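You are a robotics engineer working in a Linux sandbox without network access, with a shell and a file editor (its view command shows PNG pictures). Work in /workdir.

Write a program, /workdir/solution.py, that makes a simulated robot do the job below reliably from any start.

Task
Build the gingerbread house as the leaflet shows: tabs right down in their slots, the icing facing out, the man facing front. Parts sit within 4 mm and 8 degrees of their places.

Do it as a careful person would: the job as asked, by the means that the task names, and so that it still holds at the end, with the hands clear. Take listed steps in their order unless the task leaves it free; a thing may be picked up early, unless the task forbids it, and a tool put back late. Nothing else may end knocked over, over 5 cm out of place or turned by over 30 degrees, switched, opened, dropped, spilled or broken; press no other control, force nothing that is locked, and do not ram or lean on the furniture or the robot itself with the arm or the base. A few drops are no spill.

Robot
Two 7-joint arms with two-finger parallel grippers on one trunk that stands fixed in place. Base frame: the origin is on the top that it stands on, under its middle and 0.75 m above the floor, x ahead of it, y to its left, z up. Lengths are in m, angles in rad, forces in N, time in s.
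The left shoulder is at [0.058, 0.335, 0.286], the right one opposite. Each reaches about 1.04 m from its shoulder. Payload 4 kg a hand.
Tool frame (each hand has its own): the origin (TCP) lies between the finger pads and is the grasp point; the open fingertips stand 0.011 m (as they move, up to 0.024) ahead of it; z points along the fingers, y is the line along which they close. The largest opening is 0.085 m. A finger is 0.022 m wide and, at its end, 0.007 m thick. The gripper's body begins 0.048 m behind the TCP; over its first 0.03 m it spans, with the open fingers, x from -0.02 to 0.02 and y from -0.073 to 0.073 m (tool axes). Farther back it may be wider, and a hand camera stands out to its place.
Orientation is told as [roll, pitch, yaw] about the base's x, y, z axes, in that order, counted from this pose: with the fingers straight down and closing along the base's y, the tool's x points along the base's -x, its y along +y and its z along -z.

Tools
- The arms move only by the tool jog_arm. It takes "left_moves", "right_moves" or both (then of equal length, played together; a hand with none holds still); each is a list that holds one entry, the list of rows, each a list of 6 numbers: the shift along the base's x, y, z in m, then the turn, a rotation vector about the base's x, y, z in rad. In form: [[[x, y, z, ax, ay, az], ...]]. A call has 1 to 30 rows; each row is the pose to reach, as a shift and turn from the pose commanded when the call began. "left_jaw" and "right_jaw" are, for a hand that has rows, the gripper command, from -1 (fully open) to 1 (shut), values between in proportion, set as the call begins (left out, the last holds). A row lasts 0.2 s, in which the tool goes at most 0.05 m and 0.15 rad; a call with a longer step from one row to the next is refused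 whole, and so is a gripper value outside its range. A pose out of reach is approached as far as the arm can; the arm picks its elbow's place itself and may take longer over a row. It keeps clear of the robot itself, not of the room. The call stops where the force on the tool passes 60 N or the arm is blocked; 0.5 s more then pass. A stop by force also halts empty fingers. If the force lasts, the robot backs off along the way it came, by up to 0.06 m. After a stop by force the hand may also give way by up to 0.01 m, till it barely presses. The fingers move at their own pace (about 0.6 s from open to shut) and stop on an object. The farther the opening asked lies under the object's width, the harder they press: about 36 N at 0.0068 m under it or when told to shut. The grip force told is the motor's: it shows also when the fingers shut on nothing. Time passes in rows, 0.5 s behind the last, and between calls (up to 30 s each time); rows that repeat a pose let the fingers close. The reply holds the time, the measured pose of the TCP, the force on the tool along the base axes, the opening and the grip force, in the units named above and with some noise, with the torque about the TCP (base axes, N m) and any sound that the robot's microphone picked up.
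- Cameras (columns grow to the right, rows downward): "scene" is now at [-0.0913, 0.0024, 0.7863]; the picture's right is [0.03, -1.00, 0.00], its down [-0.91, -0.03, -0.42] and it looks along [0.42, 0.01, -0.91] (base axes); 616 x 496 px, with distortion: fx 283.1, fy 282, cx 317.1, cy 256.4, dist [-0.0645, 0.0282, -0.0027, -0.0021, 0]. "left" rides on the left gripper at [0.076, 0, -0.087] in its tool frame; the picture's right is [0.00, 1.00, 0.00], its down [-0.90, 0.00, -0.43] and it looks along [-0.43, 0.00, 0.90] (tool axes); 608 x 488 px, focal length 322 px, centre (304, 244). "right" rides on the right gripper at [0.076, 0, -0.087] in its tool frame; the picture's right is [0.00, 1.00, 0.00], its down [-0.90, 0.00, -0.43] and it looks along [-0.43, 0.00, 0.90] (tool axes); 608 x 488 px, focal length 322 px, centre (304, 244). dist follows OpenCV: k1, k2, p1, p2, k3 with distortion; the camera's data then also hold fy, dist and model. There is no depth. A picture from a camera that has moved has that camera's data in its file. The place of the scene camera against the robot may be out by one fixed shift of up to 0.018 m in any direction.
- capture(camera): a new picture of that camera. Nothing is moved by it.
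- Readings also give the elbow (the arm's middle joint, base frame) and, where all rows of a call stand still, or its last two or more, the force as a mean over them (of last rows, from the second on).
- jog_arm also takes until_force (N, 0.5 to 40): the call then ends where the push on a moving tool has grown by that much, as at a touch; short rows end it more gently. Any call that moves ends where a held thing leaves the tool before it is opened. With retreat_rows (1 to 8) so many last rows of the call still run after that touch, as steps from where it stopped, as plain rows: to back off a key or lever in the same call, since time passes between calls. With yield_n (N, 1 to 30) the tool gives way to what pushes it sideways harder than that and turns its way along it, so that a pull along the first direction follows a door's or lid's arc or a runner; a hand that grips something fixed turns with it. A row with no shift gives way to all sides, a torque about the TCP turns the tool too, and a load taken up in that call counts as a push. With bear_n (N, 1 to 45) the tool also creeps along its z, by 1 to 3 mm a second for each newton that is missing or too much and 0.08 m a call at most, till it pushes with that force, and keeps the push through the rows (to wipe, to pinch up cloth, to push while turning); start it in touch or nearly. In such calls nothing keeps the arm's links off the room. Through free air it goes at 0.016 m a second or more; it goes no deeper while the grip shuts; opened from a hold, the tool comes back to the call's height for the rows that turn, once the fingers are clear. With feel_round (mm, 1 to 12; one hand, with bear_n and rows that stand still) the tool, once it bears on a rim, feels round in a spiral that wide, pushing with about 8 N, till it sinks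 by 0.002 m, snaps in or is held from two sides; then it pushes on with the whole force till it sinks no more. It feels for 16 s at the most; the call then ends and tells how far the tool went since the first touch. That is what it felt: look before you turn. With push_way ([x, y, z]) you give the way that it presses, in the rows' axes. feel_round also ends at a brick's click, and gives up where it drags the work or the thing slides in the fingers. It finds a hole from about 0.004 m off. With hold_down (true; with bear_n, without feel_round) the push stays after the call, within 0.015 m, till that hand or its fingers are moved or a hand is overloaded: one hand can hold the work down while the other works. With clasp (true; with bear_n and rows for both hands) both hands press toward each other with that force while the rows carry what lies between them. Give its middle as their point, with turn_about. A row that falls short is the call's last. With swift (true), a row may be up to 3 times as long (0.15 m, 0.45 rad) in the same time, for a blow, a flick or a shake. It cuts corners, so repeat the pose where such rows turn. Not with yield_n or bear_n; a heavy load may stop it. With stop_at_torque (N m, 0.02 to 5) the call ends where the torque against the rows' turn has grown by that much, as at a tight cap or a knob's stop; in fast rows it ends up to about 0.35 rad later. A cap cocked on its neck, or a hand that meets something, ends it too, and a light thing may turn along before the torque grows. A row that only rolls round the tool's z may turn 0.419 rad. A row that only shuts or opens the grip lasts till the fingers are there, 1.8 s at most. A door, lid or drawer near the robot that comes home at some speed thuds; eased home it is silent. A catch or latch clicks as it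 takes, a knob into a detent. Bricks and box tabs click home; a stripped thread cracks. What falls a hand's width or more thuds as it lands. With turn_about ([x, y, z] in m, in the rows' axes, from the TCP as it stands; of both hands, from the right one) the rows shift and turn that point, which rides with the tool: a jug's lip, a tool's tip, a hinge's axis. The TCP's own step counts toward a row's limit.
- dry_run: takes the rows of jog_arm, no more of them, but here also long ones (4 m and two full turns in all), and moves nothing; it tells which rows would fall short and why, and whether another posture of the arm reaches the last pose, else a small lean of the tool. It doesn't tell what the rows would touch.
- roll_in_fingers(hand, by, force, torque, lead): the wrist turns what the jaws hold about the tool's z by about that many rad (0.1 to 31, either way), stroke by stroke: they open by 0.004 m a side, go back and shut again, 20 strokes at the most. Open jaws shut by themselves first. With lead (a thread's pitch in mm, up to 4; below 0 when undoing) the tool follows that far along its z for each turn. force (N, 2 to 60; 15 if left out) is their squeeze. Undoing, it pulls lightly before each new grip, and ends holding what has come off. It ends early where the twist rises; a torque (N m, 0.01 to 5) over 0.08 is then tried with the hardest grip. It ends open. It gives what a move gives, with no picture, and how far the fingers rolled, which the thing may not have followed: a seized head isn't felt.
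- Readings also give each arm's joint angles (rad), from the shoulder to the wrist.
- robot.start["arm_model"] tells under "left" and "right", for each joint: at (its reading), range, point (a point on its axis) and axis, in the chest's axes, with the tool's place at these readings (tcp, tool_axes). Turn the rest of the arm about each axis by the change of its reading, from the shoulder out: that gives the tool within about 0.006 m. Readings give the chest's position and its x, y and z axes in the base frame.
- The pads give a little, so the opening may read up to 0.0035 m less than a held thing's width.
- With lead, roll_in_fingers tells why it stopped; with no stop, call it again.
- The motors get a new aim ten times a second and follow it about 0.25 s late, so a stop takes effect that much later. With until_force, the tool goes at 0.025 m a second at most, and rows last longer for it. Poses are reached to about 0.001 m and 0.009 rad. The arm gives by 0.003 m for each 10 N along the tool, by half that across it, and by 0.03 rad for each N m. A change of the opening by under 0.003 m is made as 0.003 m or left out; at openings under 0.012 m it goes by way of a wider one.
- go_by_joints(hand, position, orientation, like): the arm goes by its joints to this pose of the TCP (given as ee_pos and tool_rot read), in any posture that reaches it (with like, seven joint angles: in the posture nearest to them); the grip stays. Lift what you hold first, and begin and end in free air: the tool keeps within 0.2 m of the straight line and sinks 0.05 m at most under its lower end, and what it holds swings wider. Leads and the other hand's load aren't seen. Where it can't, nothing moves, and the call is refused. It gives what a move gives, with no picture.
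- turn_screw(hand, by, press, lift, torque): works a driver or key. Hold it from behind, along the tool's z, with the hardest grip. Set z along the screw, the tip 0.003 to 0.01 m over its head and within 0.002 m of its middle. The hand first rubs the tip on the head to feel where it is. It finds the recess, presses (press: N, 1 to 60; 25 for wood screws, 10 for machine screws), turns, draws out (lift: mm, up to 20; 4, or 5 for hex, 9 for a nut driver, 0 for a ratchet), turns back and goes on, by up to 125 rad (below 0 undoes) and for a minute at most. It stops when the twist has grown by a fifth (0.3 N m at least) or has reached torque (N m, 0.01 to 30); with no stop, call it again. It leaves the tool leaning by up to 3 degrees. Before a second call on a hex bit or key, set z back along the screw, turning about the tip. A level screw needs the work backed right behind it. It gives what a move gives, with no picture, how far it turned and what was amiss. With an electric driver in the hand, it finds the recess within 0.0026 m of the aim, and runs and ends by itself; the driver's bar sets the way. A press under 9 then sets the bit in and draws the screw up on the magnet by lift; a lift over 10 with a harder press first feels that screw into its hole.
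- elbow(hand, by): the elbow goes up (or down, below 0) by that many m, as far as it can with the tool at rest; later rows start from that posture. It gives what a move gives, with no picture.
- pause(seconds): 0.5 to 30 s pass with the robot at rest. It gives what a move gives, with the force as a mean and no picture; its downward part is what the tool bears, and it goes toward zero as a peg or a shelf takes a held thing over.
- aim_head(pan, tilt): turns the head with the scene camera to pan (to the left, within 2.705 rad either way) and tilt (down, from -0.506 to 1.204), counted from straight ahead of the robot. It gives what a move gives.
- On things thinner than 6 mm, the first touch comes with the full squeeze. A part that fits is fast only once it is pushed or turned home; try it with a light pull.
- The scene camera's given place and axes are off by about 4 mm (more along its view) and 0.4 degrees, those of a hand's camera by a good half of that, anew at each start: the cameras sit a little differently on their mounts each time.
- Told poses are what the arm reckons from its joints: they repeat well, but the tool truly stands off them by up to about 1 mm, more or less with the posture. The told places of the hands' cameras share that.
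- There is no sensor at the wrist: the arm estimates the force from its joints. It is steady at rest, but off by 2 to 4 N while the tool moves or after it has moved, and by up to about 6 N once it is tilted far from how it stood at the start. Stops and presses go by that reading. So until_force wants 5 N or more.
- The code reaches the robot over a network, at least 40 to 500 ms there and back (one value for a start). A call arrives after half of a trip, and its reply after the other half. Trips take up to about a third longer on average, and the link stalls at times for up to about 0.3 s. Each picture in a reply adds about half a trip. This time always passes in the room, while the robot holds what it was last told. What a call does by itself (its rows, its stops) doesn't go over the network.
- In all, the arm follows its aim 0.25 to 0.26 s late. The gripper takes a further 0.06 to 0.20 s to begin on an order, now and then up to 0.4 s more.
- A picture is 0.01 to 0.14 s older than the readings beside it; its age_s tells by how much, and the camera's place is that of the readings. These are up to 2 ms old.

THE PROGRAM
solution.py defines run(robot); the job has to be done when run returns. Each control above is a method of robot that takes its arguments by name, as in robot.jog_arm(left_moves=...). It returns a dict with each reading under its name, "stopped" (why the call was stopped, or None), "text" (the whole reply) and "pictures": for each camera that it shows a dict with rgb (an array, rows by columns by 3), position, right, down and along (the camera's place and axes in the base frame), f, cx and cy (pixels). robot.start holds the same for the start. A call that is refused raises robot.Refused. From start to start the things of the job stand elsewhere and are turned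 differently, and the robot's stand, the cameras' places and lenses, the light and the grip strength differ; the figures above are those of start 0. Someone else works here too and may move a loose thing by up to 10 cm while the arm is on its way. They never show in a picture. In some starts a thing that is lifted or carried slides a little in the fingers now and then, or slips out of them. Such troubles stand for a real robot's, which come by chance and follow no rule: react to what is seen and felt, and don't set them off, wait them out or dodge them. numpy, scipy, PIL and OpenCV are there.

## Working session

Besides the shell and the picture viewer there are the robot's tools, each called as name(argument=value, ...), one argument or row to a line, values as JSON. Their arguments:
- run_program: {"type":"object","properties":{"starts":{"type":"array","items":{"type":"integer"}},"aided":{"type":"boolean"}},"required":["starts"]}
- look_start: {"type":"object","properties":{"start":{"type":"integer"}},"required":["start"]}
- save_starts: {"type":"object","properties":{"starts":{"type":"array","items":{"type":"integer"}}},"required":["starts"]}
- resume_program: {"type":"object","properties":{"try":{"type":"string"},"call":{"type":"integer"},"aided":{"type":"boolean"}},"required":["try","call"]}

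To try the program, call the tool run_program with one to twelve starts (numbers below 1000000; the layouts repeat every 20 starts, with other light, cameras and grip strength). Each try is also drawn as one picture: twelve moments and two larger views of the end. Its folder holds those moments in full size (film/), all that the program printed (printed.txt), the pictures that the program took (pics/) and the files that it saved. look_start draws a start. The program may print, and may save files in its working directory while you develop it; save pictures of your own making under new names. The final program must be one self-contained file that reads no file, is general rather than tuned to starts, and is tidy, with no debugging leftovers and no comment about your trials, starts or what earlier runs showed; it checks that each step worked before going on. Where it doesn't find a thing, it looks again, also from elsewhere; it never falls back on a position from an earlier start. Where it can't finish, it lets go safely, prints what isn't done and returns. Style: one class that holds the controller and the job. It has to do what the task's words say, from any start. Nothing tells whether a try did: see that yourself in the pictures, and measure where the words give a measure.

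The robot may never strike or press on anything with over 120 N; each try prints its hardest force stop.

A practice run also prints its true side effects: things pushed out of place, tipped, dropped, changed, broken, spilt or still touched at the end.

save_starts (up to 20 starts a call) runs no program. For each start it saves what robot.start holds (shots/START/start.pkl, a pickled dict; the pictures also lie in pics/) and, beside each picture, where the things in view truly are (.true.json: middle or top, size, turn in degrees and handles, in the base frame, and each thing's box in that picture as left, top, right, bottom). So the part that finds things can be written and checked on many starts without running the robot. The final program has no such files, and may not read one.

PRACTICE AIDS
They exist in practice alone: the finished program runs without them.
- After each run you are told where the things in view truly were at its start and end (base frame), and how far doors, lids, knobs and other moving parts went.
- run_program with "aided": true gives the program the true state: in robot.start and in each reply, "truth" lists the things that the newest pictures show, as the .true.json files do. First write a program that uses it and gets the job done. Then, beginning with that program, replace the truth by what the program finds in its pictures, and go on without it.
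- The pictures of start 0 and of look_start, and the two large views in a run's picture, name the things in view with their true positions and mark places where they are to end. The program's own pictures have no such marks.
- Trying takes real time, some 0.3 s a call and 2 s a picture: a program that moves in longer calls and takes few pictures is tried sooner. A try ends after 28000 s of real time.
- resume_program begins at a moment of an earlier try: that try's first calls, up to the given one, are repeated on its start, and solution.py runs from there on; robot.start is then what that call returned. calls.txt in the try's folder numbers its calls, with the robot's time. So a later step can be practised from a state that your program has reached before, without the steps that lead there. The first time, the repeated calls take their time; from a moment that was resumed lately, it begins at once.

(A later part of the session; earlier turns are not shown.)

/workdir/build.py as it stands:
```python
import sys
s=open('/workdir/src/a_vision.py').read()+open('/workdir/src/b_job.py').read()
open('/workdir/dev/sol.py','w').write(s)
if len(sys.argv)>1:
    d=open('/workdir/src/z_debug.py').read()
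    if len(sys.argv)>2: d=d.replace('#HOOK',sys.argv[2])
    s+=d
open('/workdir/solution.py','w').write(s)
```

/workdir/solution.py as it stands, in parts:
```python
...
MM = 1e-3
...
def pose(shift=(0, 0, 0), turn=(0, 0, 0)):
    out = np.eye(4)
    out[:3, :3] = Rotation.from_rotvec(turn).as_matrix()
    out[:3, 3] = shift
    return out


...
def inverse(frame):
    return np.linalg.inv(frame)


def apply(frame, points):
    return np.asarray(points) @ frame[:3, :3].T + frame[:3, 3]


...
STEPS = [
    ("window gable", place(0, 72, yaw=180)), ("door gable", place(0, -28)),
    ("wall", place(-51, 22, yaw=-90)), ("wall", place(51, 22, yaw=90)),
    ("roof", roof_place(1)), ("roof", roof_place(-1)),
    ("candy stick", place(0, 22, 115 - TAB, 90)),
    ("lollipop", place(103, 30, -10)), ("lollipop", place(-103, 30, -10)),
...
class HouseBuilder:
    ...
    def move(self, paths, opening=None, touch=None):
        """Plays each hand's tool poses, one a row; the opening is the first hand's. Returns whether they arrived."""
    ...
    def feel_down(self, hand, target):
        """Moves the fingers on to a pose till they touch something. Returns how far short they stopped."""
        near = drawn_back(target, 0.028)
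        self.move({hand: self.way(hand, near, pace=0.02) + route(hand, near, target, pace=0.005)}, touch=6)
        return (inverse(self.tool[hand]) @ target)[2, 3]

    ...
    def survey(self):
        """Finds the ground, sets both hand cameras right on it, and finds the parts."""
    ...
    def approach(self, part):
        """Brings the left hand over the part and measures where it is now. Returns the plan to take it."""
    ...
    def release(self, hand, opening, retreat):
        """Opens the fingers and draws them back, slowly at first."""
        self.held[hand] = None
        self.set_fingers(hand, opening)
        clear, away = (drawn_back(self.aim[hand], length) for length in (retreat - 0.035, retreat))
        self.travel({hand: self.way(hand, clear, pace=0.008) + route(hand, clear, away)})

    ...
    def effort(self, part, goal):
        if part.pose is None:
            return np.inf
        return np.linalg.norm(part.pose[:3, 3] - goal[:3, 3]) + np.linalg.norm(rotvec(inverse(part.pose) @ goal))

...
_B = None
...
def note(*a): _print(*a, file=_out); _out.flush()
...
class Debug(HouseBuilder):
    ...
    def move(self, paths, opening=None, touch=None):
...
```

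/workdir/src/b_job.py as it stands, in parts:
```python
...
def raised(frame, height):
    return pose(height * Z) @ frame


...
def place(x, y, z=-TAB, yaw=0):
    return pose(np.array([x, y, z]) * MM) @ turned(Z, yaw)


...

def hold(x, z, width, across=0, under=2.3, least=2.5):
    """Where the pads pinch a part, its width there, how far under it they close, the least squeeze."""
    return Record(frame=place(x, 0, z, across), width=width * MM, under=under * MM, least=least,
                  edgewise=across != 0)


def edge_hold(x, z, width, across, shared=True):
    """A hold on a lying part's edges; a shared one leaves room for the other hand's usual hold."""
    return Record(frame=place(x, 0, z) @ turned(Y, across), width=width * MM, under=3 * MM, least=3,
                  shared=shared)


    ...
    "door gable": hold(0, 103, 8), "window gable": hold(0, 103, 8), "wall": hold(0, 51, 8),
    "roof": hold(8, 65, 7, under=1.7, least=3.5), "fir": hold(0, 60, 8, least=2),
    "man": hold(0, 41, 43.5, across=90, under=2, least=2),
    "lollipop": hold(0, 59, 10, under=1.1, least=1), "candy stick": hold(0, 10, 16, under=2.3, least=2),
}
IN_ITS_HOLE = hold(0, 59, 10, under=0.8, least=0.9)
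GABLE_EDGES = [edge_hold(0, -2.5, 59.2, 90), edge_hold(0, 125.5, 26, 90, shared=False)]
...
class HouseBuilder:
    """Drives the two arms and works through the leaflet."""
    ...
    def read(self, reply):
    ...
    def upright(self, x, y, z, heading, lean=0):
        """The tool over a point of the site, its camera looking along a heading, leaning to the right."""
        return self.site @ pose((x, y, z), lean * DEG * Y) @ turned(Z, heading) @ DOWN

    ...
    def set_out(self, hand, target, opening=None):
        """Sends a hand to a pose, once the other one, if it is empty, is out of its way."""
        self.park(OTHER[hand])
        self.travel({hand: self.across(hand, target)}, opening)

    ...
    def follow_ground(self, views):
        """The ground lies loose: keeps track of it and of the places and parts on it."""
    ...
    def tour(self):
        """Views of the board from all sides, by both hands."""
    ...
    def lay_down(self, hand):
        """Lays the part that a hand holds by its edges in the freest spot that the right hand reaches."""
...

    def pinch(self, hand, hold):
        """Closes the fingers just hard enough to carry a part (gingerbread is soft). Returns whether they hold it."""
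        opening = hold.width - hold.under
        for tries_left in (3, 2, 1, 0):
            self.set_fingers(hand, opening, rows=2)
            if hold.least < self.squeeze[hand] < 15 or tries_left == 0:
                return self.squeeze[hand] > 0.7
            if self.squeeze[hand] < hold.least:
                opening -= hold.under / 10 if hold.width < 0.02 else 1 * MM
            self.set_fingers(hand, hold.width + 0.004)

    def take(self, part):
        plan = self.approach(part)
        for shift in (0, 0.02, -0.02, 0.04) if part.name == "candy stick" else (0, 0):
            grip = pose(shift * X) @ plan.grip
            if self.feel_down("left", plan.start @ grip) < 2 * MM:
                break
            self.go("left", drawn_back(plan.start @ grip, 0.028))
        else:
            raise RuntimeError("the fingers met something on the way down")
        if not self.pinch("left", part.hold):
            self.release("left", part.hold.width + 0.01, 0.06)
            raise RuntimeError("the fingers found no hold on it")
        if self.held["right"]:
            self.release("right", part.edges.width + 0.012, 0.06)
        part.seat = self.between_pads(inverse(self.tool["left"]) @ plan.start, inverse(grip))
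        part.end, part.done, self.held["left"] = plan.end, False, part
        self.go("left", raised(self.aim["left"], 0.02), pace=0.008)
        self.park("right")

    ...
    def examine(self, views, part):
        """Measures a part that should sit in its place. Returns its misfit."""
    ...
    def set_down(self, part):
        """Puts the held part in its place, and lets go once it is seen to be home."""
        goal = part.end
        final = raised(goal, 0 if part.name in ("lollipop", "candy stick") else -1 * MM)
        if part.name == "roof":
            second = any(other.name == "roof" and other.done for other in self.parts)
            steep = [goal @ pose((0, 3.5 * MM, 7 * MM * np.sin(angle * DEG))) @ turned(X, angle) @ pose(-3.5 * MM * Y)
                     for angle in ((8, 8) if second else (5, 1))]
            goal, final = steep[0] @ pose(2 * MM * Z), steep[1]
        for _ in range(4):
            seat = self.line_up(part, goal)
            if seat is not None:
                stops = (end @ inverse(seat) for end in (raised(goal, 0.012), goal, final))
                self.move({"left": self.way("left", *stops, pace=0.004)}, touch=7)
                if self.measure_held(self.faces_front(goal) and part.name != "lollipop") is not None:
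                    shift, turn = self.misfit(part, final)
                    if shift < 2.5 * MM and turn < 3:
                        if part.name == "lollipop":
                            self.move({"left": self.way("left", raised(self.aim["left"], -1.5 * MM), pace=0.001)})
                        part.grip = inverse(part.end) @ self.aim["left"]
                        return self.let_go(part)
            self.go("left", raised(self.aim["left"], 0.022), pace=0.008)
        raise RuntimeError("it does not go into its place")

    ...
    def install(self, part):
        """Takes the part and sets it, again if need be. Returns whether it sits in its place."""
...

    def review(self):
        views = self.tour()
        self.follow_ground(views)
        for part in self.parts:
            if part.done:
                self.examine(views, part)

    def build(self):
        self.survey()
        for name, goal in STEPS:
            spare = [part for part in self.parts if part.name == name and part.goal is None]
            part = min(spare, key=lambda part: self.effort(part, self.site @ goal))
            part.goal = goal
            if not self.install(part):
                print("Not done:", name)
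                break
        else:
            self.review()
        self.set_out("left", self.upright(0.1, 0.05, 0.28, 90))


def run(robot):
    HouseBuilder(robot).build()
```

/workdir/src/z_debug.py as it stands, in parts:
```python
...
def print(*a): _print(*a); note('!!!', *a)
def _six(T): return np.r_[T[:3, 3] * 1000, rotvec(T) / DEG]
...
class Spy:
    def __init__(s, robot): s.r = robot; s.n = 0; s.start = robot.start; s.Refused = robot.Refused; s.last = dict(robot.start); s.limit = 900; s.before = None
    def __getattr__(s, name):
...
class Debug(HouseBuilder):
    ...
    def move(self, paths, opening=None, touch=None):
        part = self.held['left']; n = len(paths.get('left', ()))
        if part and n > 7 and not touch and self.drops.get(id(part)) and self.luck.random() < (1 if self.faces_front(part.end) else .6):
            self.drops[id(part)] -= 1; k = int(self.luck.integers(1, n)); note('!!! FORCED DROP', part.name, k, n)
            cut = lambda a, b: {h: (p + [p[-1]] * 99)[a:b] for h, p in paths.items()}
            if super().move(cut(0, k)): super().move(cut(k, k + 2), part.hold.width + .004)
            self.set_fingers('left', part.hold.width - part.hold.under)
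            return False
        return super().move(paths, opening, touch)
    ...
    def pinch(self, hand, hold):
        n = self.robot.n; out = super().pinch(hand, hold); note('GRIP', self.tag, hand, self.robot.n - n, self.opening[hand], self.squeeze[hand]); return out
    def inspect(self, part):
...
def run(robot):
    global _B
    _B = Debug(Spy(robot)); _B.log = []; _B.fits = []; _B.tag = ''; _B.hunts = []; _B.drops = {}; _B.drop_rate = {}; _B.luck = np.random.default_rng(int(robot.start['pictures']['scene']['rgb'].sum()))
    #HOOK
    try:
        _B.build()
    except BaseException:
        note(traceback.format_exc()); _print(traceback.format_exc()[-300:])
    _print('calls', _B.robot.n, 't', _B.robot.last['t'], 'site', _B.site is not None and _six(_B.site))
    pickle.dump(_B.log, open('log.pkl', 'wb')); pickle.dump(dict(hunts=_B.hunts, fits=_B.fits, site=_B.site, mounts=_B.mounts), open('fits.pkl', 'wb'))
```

```bash
cd /workdir && cat > dev/hook6.py <<'E'
def exp():
    B = _B; B.robot.limit = 1500; B.survey(); rng = B.luck; G = dict(STEPS[::-1])
    parts = [p for p in B.parts if p.name in ('wall', 'door gable', 'window gable')]
    for i in rng.permutation(len(parts))[:3]:
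        p = parts[i]; p.goal = G[p.name]
        if p.name in ('wall', 'fir'): p.goal = min((g for n, g in STEPS if n == p.name), key=lambda g: B.effort(p, B.site @ g))
        plan = B.approach(p); t = plan.start @ plan.grip; p.goal = None
        B.feel_down('left', t); width = 8.0; jumps = 0
        for k in range(34):
            how, under, frm = (rng.choice([0, 1]), .97, rng.choice([2.3, 4, 8])) if k < 12 else (rng.choice([0, 1, 2, 3, 4]), rng.choice([1.6, 2.3]), 4)
            B.move({'left': [t]}, (width + frm) * MM); t0 = B.robot.last['t']; w0 = B.opening['left']
            rows = [[t] * 2, [t], [t @ pose(.2 * MM * j * X) for j in (1, 2, 3, 2, 1)], [t @ pose(.5 * MM * X)], [t @ pose(1 * MM * j * X) for j in (-1, 1)]][how]
            B.move({'left': rows}, (width - under) * MM); n0 = B.squeeze['left']; dt = B.robot.last['t'] - t0
            if how > 1: B.move({'left': [B.aim['left']] * 2})
            note('EXPG', p.name.split()[0], *np.round(apply(inverse(B.site), p.pose[:3, 3])[:2] * 1000), k, 'width', width, 'off', how, 'frm', frm, 'under', under, 'w0 %.1f' % (w0 * 1000), 'w %.1f' % (B.opening['left'] * 1000), 'N', B.squeeze['left'], 'dt %.2f' % dt, 'n0', n0)
            if B.opening['left'] < (width - .7) * MM:
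                jumps += 1; width = round(B.opening['left'] * 1000 + .3, 1)
                if jumps == 2: break
        B.release('left', .018, .06)
_B.build = exp
E
python3 build.py debug "$(sed '2,$s/^/    /' dev/hook6.py)" && python3 -m py_compile solution.py
```

```text
(no output)
```

run_program(
  starts=[101,103,104,116],
)

```text
start 101: the program ran to its end; ended at 204 s after 140 calls; force stops 0; side effects: none; picture: runs/018_start101/film.png
truly, at the start (base frame, m): door gable middle [0.263, -0.143, 0.076], turned 45.0 degrees; window gable middle [0.173, -0.053, 0.076], turned 45.0 degrees; gingerbread wall middle [0.581, 0.204, 0.043], turned 45.0 degrees; gingerbread wall middle [0.507, 0.278, 0.043], turned 45.0 degrees; gingerbread fir middle [0.315, -0.251, 0.054], turned 45.0 degrees; gingerbread fir middle [0.704, 0.152, 0.054], turned 45.0 degrees; gingerbread man middle [0.376, -0.192, 0.05], turned 45.0 degrees; gingerbread roof middle [0.121, -0.197, 0.05], turned 135.0 degrees; gingerbread roof middle [0.646, 0.328, 0.05], turned -45.0 degrees; candy stick middle [0.714, 0.1, 0.02], turned -124.0 degrees; lollipop middle [0.643, 0.092, 0.049], turned 45.0 degrees; lollipop middle [0.76, 0.209, 0.049], turned 45.0 degrees; gingerbread ground middle [0.407, 0.053, 0.019], turned 45.0 degrees; gingerbread leaflet middle [0.23, 0.237, 0.133], turned 45.0 degrees; gingerbread work board middle [0.435, 0.032, 0.013], turned 45.0 degrees
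truly, at the end (base frame, m): door gable middle [0.263, -0.143, 0.076], turned 45.0 degrees; window gable middle [0.172, -0.053, 0.076], turned 45.0 degrees; gingerbread wall middle [0.58, 0.204, 0.043], turned 45.0 degrees; gingerbread wall middle [0.506, 0.278, 0.043], turned 45.0 degrees; gingerbread fir middle [0.315, -0.251, 0.054], turned 45.0 degrees; gingerbread fir middle [0.704, 0.152, 0.054], turned 45.0 degrees; gingerbread man middle [0.376, -0.192, 0.05], turned 45.0 degrees; gingerbread roof middle [0.121, -0.197, 0.05], turned 135.0 degrees; gingerbread roof middle [0.646, 0.328, 0.05], turned -45.0 degrees; candy stick middle [0.714, 0.1, 0.02], turned -124.0 degrees; lollipop middle [0.643, 0.092, 0.049], turned 45.0 degrees; gingerbread ground middle [0.407, 0.053, 0.019], turned 45.0 degrees; gingerbread work board middle [0.435, 0.032, 0.013], turned 45.0 degrees; gingerbread leaflet middle [0.23, 0.237, 0.133], turned 45.0 degrees
truly, parts that move: spinner lid turns from 0 (shut) to 100 (open) degrees: -0 at the start, -0 to -0 on the way, -0 at the end; spinner basket turns from 0 (shut) to 360 (open) degrees: -0 at the start, -0 to -0 on the way, -0 at the end; coffee mill crank turns from 0 (shut) to 360 (open) degrees: -0 at the start, -0 to -0 on the way, -0 at the end
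calls 140 t 204.0 site [407.61  53.26  25.95   0.01  -0.06  44.98]

start 103: the program ran to its end; ended at 372 s after 281 calls; force stops 0; side effects: none; picture: runs/018_start103/film.png
truly, at the start (base frame, m): door gable middle [0.263, -0.143, 0.076], turned 45.0 degrees; window gable middle [0.173, -0.053, 0.076], turned 45.0 degrees; gingerbread wall middle [0.581, 0.204, 0.043], turned 45.0 degrees; gingerbread wall middle [0.507, 0.278, 0.043], turned 45.0 degrees; gingerbread fir middle [0.315, -0.251, 0.054], turned 45.0 degrees; gingerbread fir middle [0.704, 0.152, 0.054], turned 45.0 degrees; gingerbread man middle [0.376, -0.192, 0.05], turned 45.0 degrees; gingerbread roof middle [0.121, -0.197, 0.05], turned 135.0 degrees; gingerbread roof middle [0.646, 0.328, 0.05], turned -45.0 degrees; candy stick middle [0.445, -0.102, 0.02], turned 44.0 degrees; lollipop middle [0.643, 0.092, 0.049], turned 45.0 degrees; lollipop middle [0.76, 0.209, 0.049], turned 45.0 degrees; gingerbread ground middle [0.407, 0.053, 0.019], turned 45.0 degrees; gingerbread leaflet middle [0.23, 0.237, 0.133], turned 45.0 degrees; gingerbread work board middle [0.435, 0.032, 0.013], turned 45.0 degrees
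truly, at the end (base frame, m): door gable middle [0.262, -0.143, 0.076], turned 45.0 degrees; window gable middle [0.173, -0.054, 0.076], turned 45.0 degrees; gingerbread wall middle [0.581, 0.204, 0.043], turned 45.0 degrees; gingerbread wall middle [0.507, 0.278, 0.043], turned 45.0 degrees; gingerbread fir middle [0.315, -0.251, 0.054], turned 45.0 degrees; gingerbread fir middle [0.704, 0.152, 0.054], turned 45.0 degrees; gingerbread man middle [0.376, -0.192, 0.05], turned 45.0 degrees; gingerbread roof middle [0.121, -0.197, 0.05], turned 135.0 degrees; gingerbread roof middle [0.646, 0.328, 0.05], turned -45.0 degrees; candy stick middle [0.445, -0.102, 0.02], turned 44.0 degrees; lollipop middle [0.643, 0.092, 0.049], turned 45.0 degrees; lollipop middle [0.76, 0.209, 0.049], turned 45.0 degrees; gingerbread ground middle [0.407, 0.053, 0.019], turned 45.0 degrees; gingerbread leaflet middle [0.23, 0.237, 0.133], turned 45.0 degrees; gingerbread work board middle [0.435, 0.032, 0.013], turned 45.0 degrees; spinner lid middle [0.503, 0.649, 0.156], turned to -0.0 degrees (shut 0.0, open 100.0)
truly, parts that move: coffee mill crank turns from 0 (shut) to 360 (open) degrees: -0 at the start, -0 to -0 on the way, -0 at the end; spinner lid turns from 0 (shut) to 100 (open) degrees: -0 at the start, -0 to -0 on the way, -0 at the end; spinner basket turns from 0 (shut) to 360 (open) degrees: -0 at the start, -0 to -0 on the way, -0 at the end
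calls 281 t 371.7 site [406.87  53.17  26.25   0.01   0.04  45.04]

start 104: the program ran to its end; ended at 382 s after 286 calls; force stops 0; side effects: none; picture: runs/018_start104/film.png
truly, at the start (base frame, m): door gable middle [0.263, -0.143, 0.076], turned 45.0 degrees; window gable middle [0.173, -0.053, 0.076], turned 45.0 degrees; gingerbread wall middle [0.581, 0.204, 0.043], turned 45.0 degrees; gingerbread wall middle [0.507, 0.278, 0.043], turned 45.0 degrees; gingerbread fir middle [0.315, -0.251, 0.054], turned 45.0 degrees; gingerbread fir middle [0.704, 0.152, 0.054], turned 45.0 degrees; gingerbread man middle [0.376, -0.192, 0.05], turned 45.0 degrees; gingerbread roof middle [0.121, -0.197, 0.05], turned 135.0 degrees; gingerbread roof middle [0.646, 0.328, 0.05], turned -45.0 degrees; candy stick middle [0.566, -0.055, 0.02], turned 30.0 degrees; lollipop middle [0.643, 0.092, 0.049], turned 45.0 degrees; lollipop middle [0.76, 0.209, 0.049], turned 45.0 degrees; gingerbread ground middle [0.407, 0.053, 0.019], turned 45.0 degrees; gingerbread work board middle [0.435, 0.032, 0.013], turned 45.0 degrees; gingerbread leaflet middle [0.23, 0.237, 0.133], turned 45.0 degrees
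truly, at the end (base frame, m): door gable middle [0.262, -0.143, 0.076], turned 45.0 degrees; window gable middle [0.173, -0.053, 0.076], turned 45.0 degrees; gingerbread wall middle [0.581, 0.204, 0.043], turned 45.0 degrees; gingerbread wall middle [0.507, 0.279, 0.043], turned 45.0 degrees; gingerbread fir middle [0.315, -0.251, 0.054], turned 45.0 degrees; gingerbread man middle [0.376, -0.192, 0.05], turned 45.0 degrees; gingerbread roof middle [0.121, -0.197, 0.05], turned 135.0 degrees; gingerbread roof middle [0.646, 0.328, 0.05], turned -45.0 degrees; candy stick middle [0.566, -0.055, 0.02], turned 30.0 degrees; gingerbread ground middle [0.407, 0.053, 0.019], turned 45.0 degrees; gingerbread leaflet middle [0.23, 0.237, 0.133], turned 45.0 degrees; gingerbread work board middle [0.435, 0.032, 0.013], turned 45.0 degrees; coffee mill crank middle [-0.165, 0.033, 0.085], turned to -0.0 degrees (shut 0.0, open 360.0); coffee mill middle [-0.219, -0.021, 0.114], turned 45.0 degrees
truly, parts that move: spinner lid turns from 0 (shut) to 100 (open) degrees: -0 at the start, -0 to -0 on the way, -0 at the end; spinner basket turns from 0 (shut) to 360 (open) degrees: -0 at the start, -0 to -0 on the way, -0 at the end; coffee mill crank turns from 0 (shut) to 360 (open) degrees: -0 at the start, -0 to -0 on the way, -0 at the end
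calls 286 t 382.3 site [407.1   53.4   25.8    0.05  -0.02  44.97]

start 116: the program ran to its end; ended at 428 s after 277 calls; force stops 0; side effects: none; picture: runs/018_start116/film.png
truly, at the start (base frame, m): door gable middle [0.263, -0.143, 0.076], turned 45.0 degrees; window gable middle [0.173, -0.053, 0.076], turned 45.0 degrees; gingerbread wall middle [0.581, 0.204, 0.043], turned 45.0 degrees; gingerbread wall middle [0.507, 0.278, 0.043], turned 45.0 degrees; gingerbread fir middle [0.315, -0.251, 0.054], turned 45.0 degrees; gingerbread fir middle [0.704, 0.152, 0.054], turned 45.0 degrees; gingerbread man middle [0.376, -0.192, 0.05], turned 45.0 degrees; gingerbread roof middle [0.121, -0.197, 0.05], turned 135.0 degrees; gingerbread roof middle [0.646, 0.328, 0.05], turned -45.0 degrees; candy stick middle [0.516, -0.113, 0.02], turned 10.0 degrees; lollipop middle [0.643, 0.092, 0.049], turned 45.0 degrees; lollipop middle [0.76, 0.209, 0.049], turned 45.0 degrees; gingerbread ground middle [0.407, 0.053, 0.019], turned 45.0 degrees; gingerbread leaflet middle [0.225, 0.234, 0.133], turned 45.0 degrees; gingerbread work board middle [0.435, 0.032, 0.013], turned 45.0 degrees
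truly, at the end (base frame, m): door gable middle [0.262, -0.143, 0.076], turned 45.0 degrees; window gable middle [0.173, -0.053, 0.076], turned 45.0 degrees; gingerbread wall middle [0.581, 0.203, 0.043], turned 45.0 degrees; gingerbread wall middle [0.506, 0.278, 0.043], turned 45.0 degrees; gingerbread fir middle [0.315, -0.251, 0.054], turned 45.0 degrees; gingerbread fir middle [0.704, 0.152, 0.054], turned 45.0 degrees; gingerbread man middle [0.376, -0.192, 0.05], turned 45.0 degrees; gingerbread roof middle [0.121, -0.197, 0.05], turned 135.0 degrees; gingerbread roof middle [0.646, 0.328, 0.05], turned -45.0 degrees; candy stick middle [0.516, -0.113, 0.02], turned 10.0 degrees; lollipop middle [0.643, 0.092, 0.049], turned 45.0 degrees; lollipop middle [0.76, 0.209, 0.049], turned 45.0 degrees; gingerbread ground middle [0.407, 0.053, 0.019], turned 45.0 degrees; gingerbread work board middle [0.435, 0.032, 0.013], turned 45.0 degrees; gingerbread leaflet middle [0.225, 0.234, 0.133], turned 45.0 degrees
truly, parts that move: spinner lid turns from 0 (shut) to 100 (open) degrees: -0 at the start, -0 to -0 on the way, -0 at the end; spinner basket turns from 0 (shut) to 360 (open) degrees: -0 at the start, -0 to -0 on the way, -0 at the end
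calls 277 t 427.6 site [406.61  53.06  26.31   0.12   0.06  44.96]
```

```bash
cd /workdir; cat > dev/g18.py <<'E'
import glob,sys,collections
rows=[]
for f in sorted(glob.glob(f'runs/{sys.argv[1]}_*/detail.txt')):
    for l in open(f):
        if l.startswith('EXPG'):
            p=l.split(); d={p[i]:float(p[i+1]) for i in range(5,len(p)-1,2)}; d.update(run=f[5:17],name=p[1],u=p[2],k=int(p[4])); rows.append(d)
for run in sorted({d['run'] for d in rows}):
    print(run)
    for frm in (2.3,4,8):
        print('  weak frm',frm,' '.join('%.1f'%d['N'] for d in sorted(rows,key=lambda d:d['N']) if d['run']==run and d['under']<1 and d['frm']==frm))
    for u in (1.6,2.3):
        print('  under',u,' | '.join(' '.join(('%.0f>'%d['n0'] if abs(d['n0']-d['N'])>3 else '')+'%.0f'%d['N'] for d in rows if d['run']==run and d['under']==u and d['off']==how) for how in range(5)))
E
python3 dev/g18.py 018
```

```text
018_start101
  weak frm 2.3 0.1 0.2 0.4 0.5 0.6 1.7 2.0 3.2 3.3 3.6 4.5 4.6
  weak frm 4 0.0 0.0 0.3 0.5 0.6 0.8 0.9 1.3 1.5 1.8 2.1 2.7 3.3 4.8 5.8
  weak frm 8 0.1 0.1 0.6 0.7 1.3 2.1 2.6 5.1 5.3
  under 1.6 27 33 |  | 35 | 36 26 | 33
  under 2.3 9 | 10 8 |  | 28 7 | 33
018_start103
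  weak frm 2.3 0.0 0.0 0.2 0.6 1.4 1.7 3.6 4.2
  weak frm 4 0.1 0.1 0.1 0.6 0.8 0.8 0.8 1.1 1.3 1.6 1.6 1.6 4.3 18.4
  weak frm 8 0.1 0.2 0.4 0.5 0.5 0.7 1.0 1.8 1.9 1.9 2.4 3.6 4.1 4.2
  under 1.6 20 5 20 20 5 | 20 20 20 4 5 19 20 | 21 20 4 19 19 | 21 4 5 5 21 19 | 4 20 20 4 20 19 20 20 5 20
  under 2.3 5 20 6 6 6 8 | 5 5 6 20 6 6 20 5 | 4 4 20 | 4 6 6 | 6 7 6 5 7 5 6 4 7 20 6 6 6
018_start104
  weak frm 2.3 0.0 0.2 0.2 0.6 1.1 1.3 1.5 1.6 2.5 3.6 3.7 3.7 3.9
  weak frm 4 0.0 0.1 0.1 0.4 1.0 1.2 1.6 1.9 4.0 4.3 4.3
  weak frm 8 0.0 0.2 0.2 0.3 0.5 0.5 0.9 1.2 1.2 3.4 4.1 4.2
  under 1.6 4 21 3 4 5 20 | 20 20 21 21 20 4 | 20 4 20 20 4 5 20 20 | 20 5 5 | 20 5 20 20 21 20 5 4 21 5
  under 2.3 21 6 22 7 | 7 21 21 21 7 | 6 21 22 21 7 7 21 6 7 | 22 22 7 7 6 7 7 | 6 21 21 21 21 21 7 22
018_start116
  weak frm 2.3 0.1 0.4 0.6 0.7 0.7 1.3 1.4 1.5 2.2 2.3 14.8
  weak frm 4 0.0 0.0 0.1 0.3 0.4 0.5 0.6 0.9 1.4 3.0 3.1 3.4 3.4 14.1
  weak frm 8 0.3 0.7 0.9 1.0 1.1 1.5 1.6 2.0 2.7 2.8 3.8
  under 1.6 2 14 16 4 15 3 | 15 4 15 15 4 15 4 15 | 2 15 5 16 16 16 | 4 4 4 15 4 15 4 | 5 2 4 2 2
  under 2.3 4 5 5 4 5 4 5 | 5 6 5 5 6 4 5 3 3 | 4 5 5 5 6 5 5 3 | 6 5 5 5 5 5 6 | 5 6 4
```

```bash
cd /workdir && cp src/b_job.py dev/b_job_018.py && cp src/a_vision.py dev/a_vision_018.py
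python3 - <<'E'
p='src/b_job.py'; s=open(p).read()
def rep(a,b):
    global s
    assert s.count(a)==1,(s.count(a),a); s=s.replace(a,b)
rep('''def hold(x, z, width, across=0, under=2.3, least=2.5):
    """Where the pads pinch a part, its width there, how far under it they close, the least squeeze."""
    return Record(frame=place(x, 0, z, across), width=width * MM, under=under * MM, least=least,
                  edgewise=across != 0)
''','''def hold(x, z, width, across=0, under=0.92, firm=3.0):
    """Where the pads pinch a part, its width there, how far under it they close, a firm squeeze."""
    return Record(frame=place(x, 0, z, across), width=width * MM, under=under * MM, firm=firm,
                  edgewise=across != 0)
''')
rep('''width=width * MM, under=3 * MM, least=3,
                  shared=shared)''','''width=width * MM, under=1.2 * MM,
                  firm=2.5, shared=shared)''')
rep('''    "roof": hold(8, 65, 7, under=1.7, least=3.5), "fir": hold(0, 60, 8, least=2),
    "man": hold(0, 41, 43.5, across=90, under=2, least=2),
    "lollipop": hold(0, 59, 10, under=1.1, least=1), "candy stick": hold(0, 10, 16, under=2.3, least=2),
}
IN_ITS_HOLE = hold(0, 59, 10, under=0.8, least=0.9)''','''    "roof": hold(8, 65, 7, under=0.98, firm=3.5), "fir": hold(0, 61, 8, firm=2.5),
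    "man": hold(0, 41, 43.2, across=90, firm=2), "lollipop": hold(0, 59, 10, firm=2),
    "candy stick": hold(0, 10, 16, under=2.3),
}
IN_ITS_HOLE = hold(0, 59, 10, under=0.8, firm=1)''')
a=s.index('    def pinch(self'); b=s.index('    def take(self')
s=s[:a]+'''    def pinch(self, hand, hold):
        """Closes the fingers on a part. Returns whether they hold it.

        More than a millimetre under its width they would dent it. So slight a pinch turns out
        now firm and now feeble, and a feeble one is made again.
        """
        width = hold.width
        for enough in hold.firm * np.geomspace(1, 0.35, 14):
            self.set_fingers(hand, width - hold.under, rows=2)
            if self.squeeze[hand] > enough:
                return True
            width = min(width, self.opening[hand] + (0.25 + 0.1 * self.squeeze[hand]) * MM)
            if width < 0.7 * hold.width or width < hold.width - 5 * MM:
                break
            self.set_fingers(hand, hold.width + 0.004)
        return False

'''+s[b:]
rep('''        goal = part.end
        final = raised(goal, 0 if part.name in ("lollipop", "candy stick") else -1 * MM)
''','''        goal = final = part.end
        press = 0 if part.name in ("lollipop", "candy stick", "roof") else 1 * MM
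''')
rep("(raised(goal, 0.012), goal, final))","(raised(goal, 0.012), goal, raised(final, -press)))")
a=s.index('    def review(self')
s=s[:a]+'''    def review(self):
        """Looks the house over from all sides."""
        views = self.tour()
        self.follow_ground(views)
        for part in self.parts:
            if part.done:
                self.examine(views, part)

    def wind_up(self):
        """Puts down whatever a hand still holds, and takes both hands clear."""
        if self.held["right"]:
            self.lay_down("right")
        part = self.held["left"]
        if part:
            target = part.origin @ inverse(part.seat)
            self.set_out("left", raised(target, 0.03))
            self.feel_down("left", target)
            self.let_go(part)
        self.set_out("left", self.upright(0.1, 0.05, 0.28, 90))

    def build(self):
        self.survey()
        for name, goal in STEPS:
            spare = [part for part in self.parts if part.name == name and part.goal is None]
            part = min(spare, key=lambda part: self.effort(part, self.site @ goal))
            part.goal = goal
            if not self.install(part):
                return
        self.review()

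    def work(self):
        for stage in (self.build, self.wind_up):
            try:
                stage()
            except (RuntimeError, self.robot.Refused) as trouble:
                print(trouble)
            if self.site is None:
                break
        missing = [name for name, _ in STEPS]
        for part in self.parts:
            if part.done:
                missing.remove(part.name)
        print("Not done: " + ", ".join(missing) if missing else "The house is built.")


def run(robot):
    HouseBuilder(robot).work()
'''
open(p,'w').write(s)
p='src/z_debug.py'; s=open(p).read()
rep("        _B.build()\n","        _B.work()\n")
rep("""n = self.robot.n; out = super().pinch(hand, hold); note('GRIP', self.tag, hand, self.robot.n - n, self.opening[hand], self.squeeze[hand]); return out""",
"""self.tries = []; out = super().pinch(hand, hold); note('GRIP', self.tag, hand, ' '.join('%.1f/%.1f' % t for t in self.tries[::2])); self.tries = []; return out
    tries = []
    def set_fingers(self, hand, opening, rows=1):
        super().set_fingers(hand, opening, rows); self.tries = self.tries + [(self.opening[hand] * 1000, self.squeeze[hand])]
    def let_go(self, part):
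        note('SEATED', part.name, _six(inverse(part.end) @ part.pose)); super().let_go(part)""")
rep("""super().move(cut(k, k + 2), part.hold.width + .004)
            self.set_fingers('left', part.hold.width - part.hold.under)""","""super().move(cut(k, k + 3), part.hold.width + .012)
            self.set_fingers('left', part.hold.width + .012, 3); self.set_fingers('left', part.hold.width - part.hold.under)""")
rep("s.limit = 900","s.limit = 1100")
open(p,'w').write(s)
E
python3 build.py debug && python3 -m py_compile solution.py
```

```text
(no output)
```

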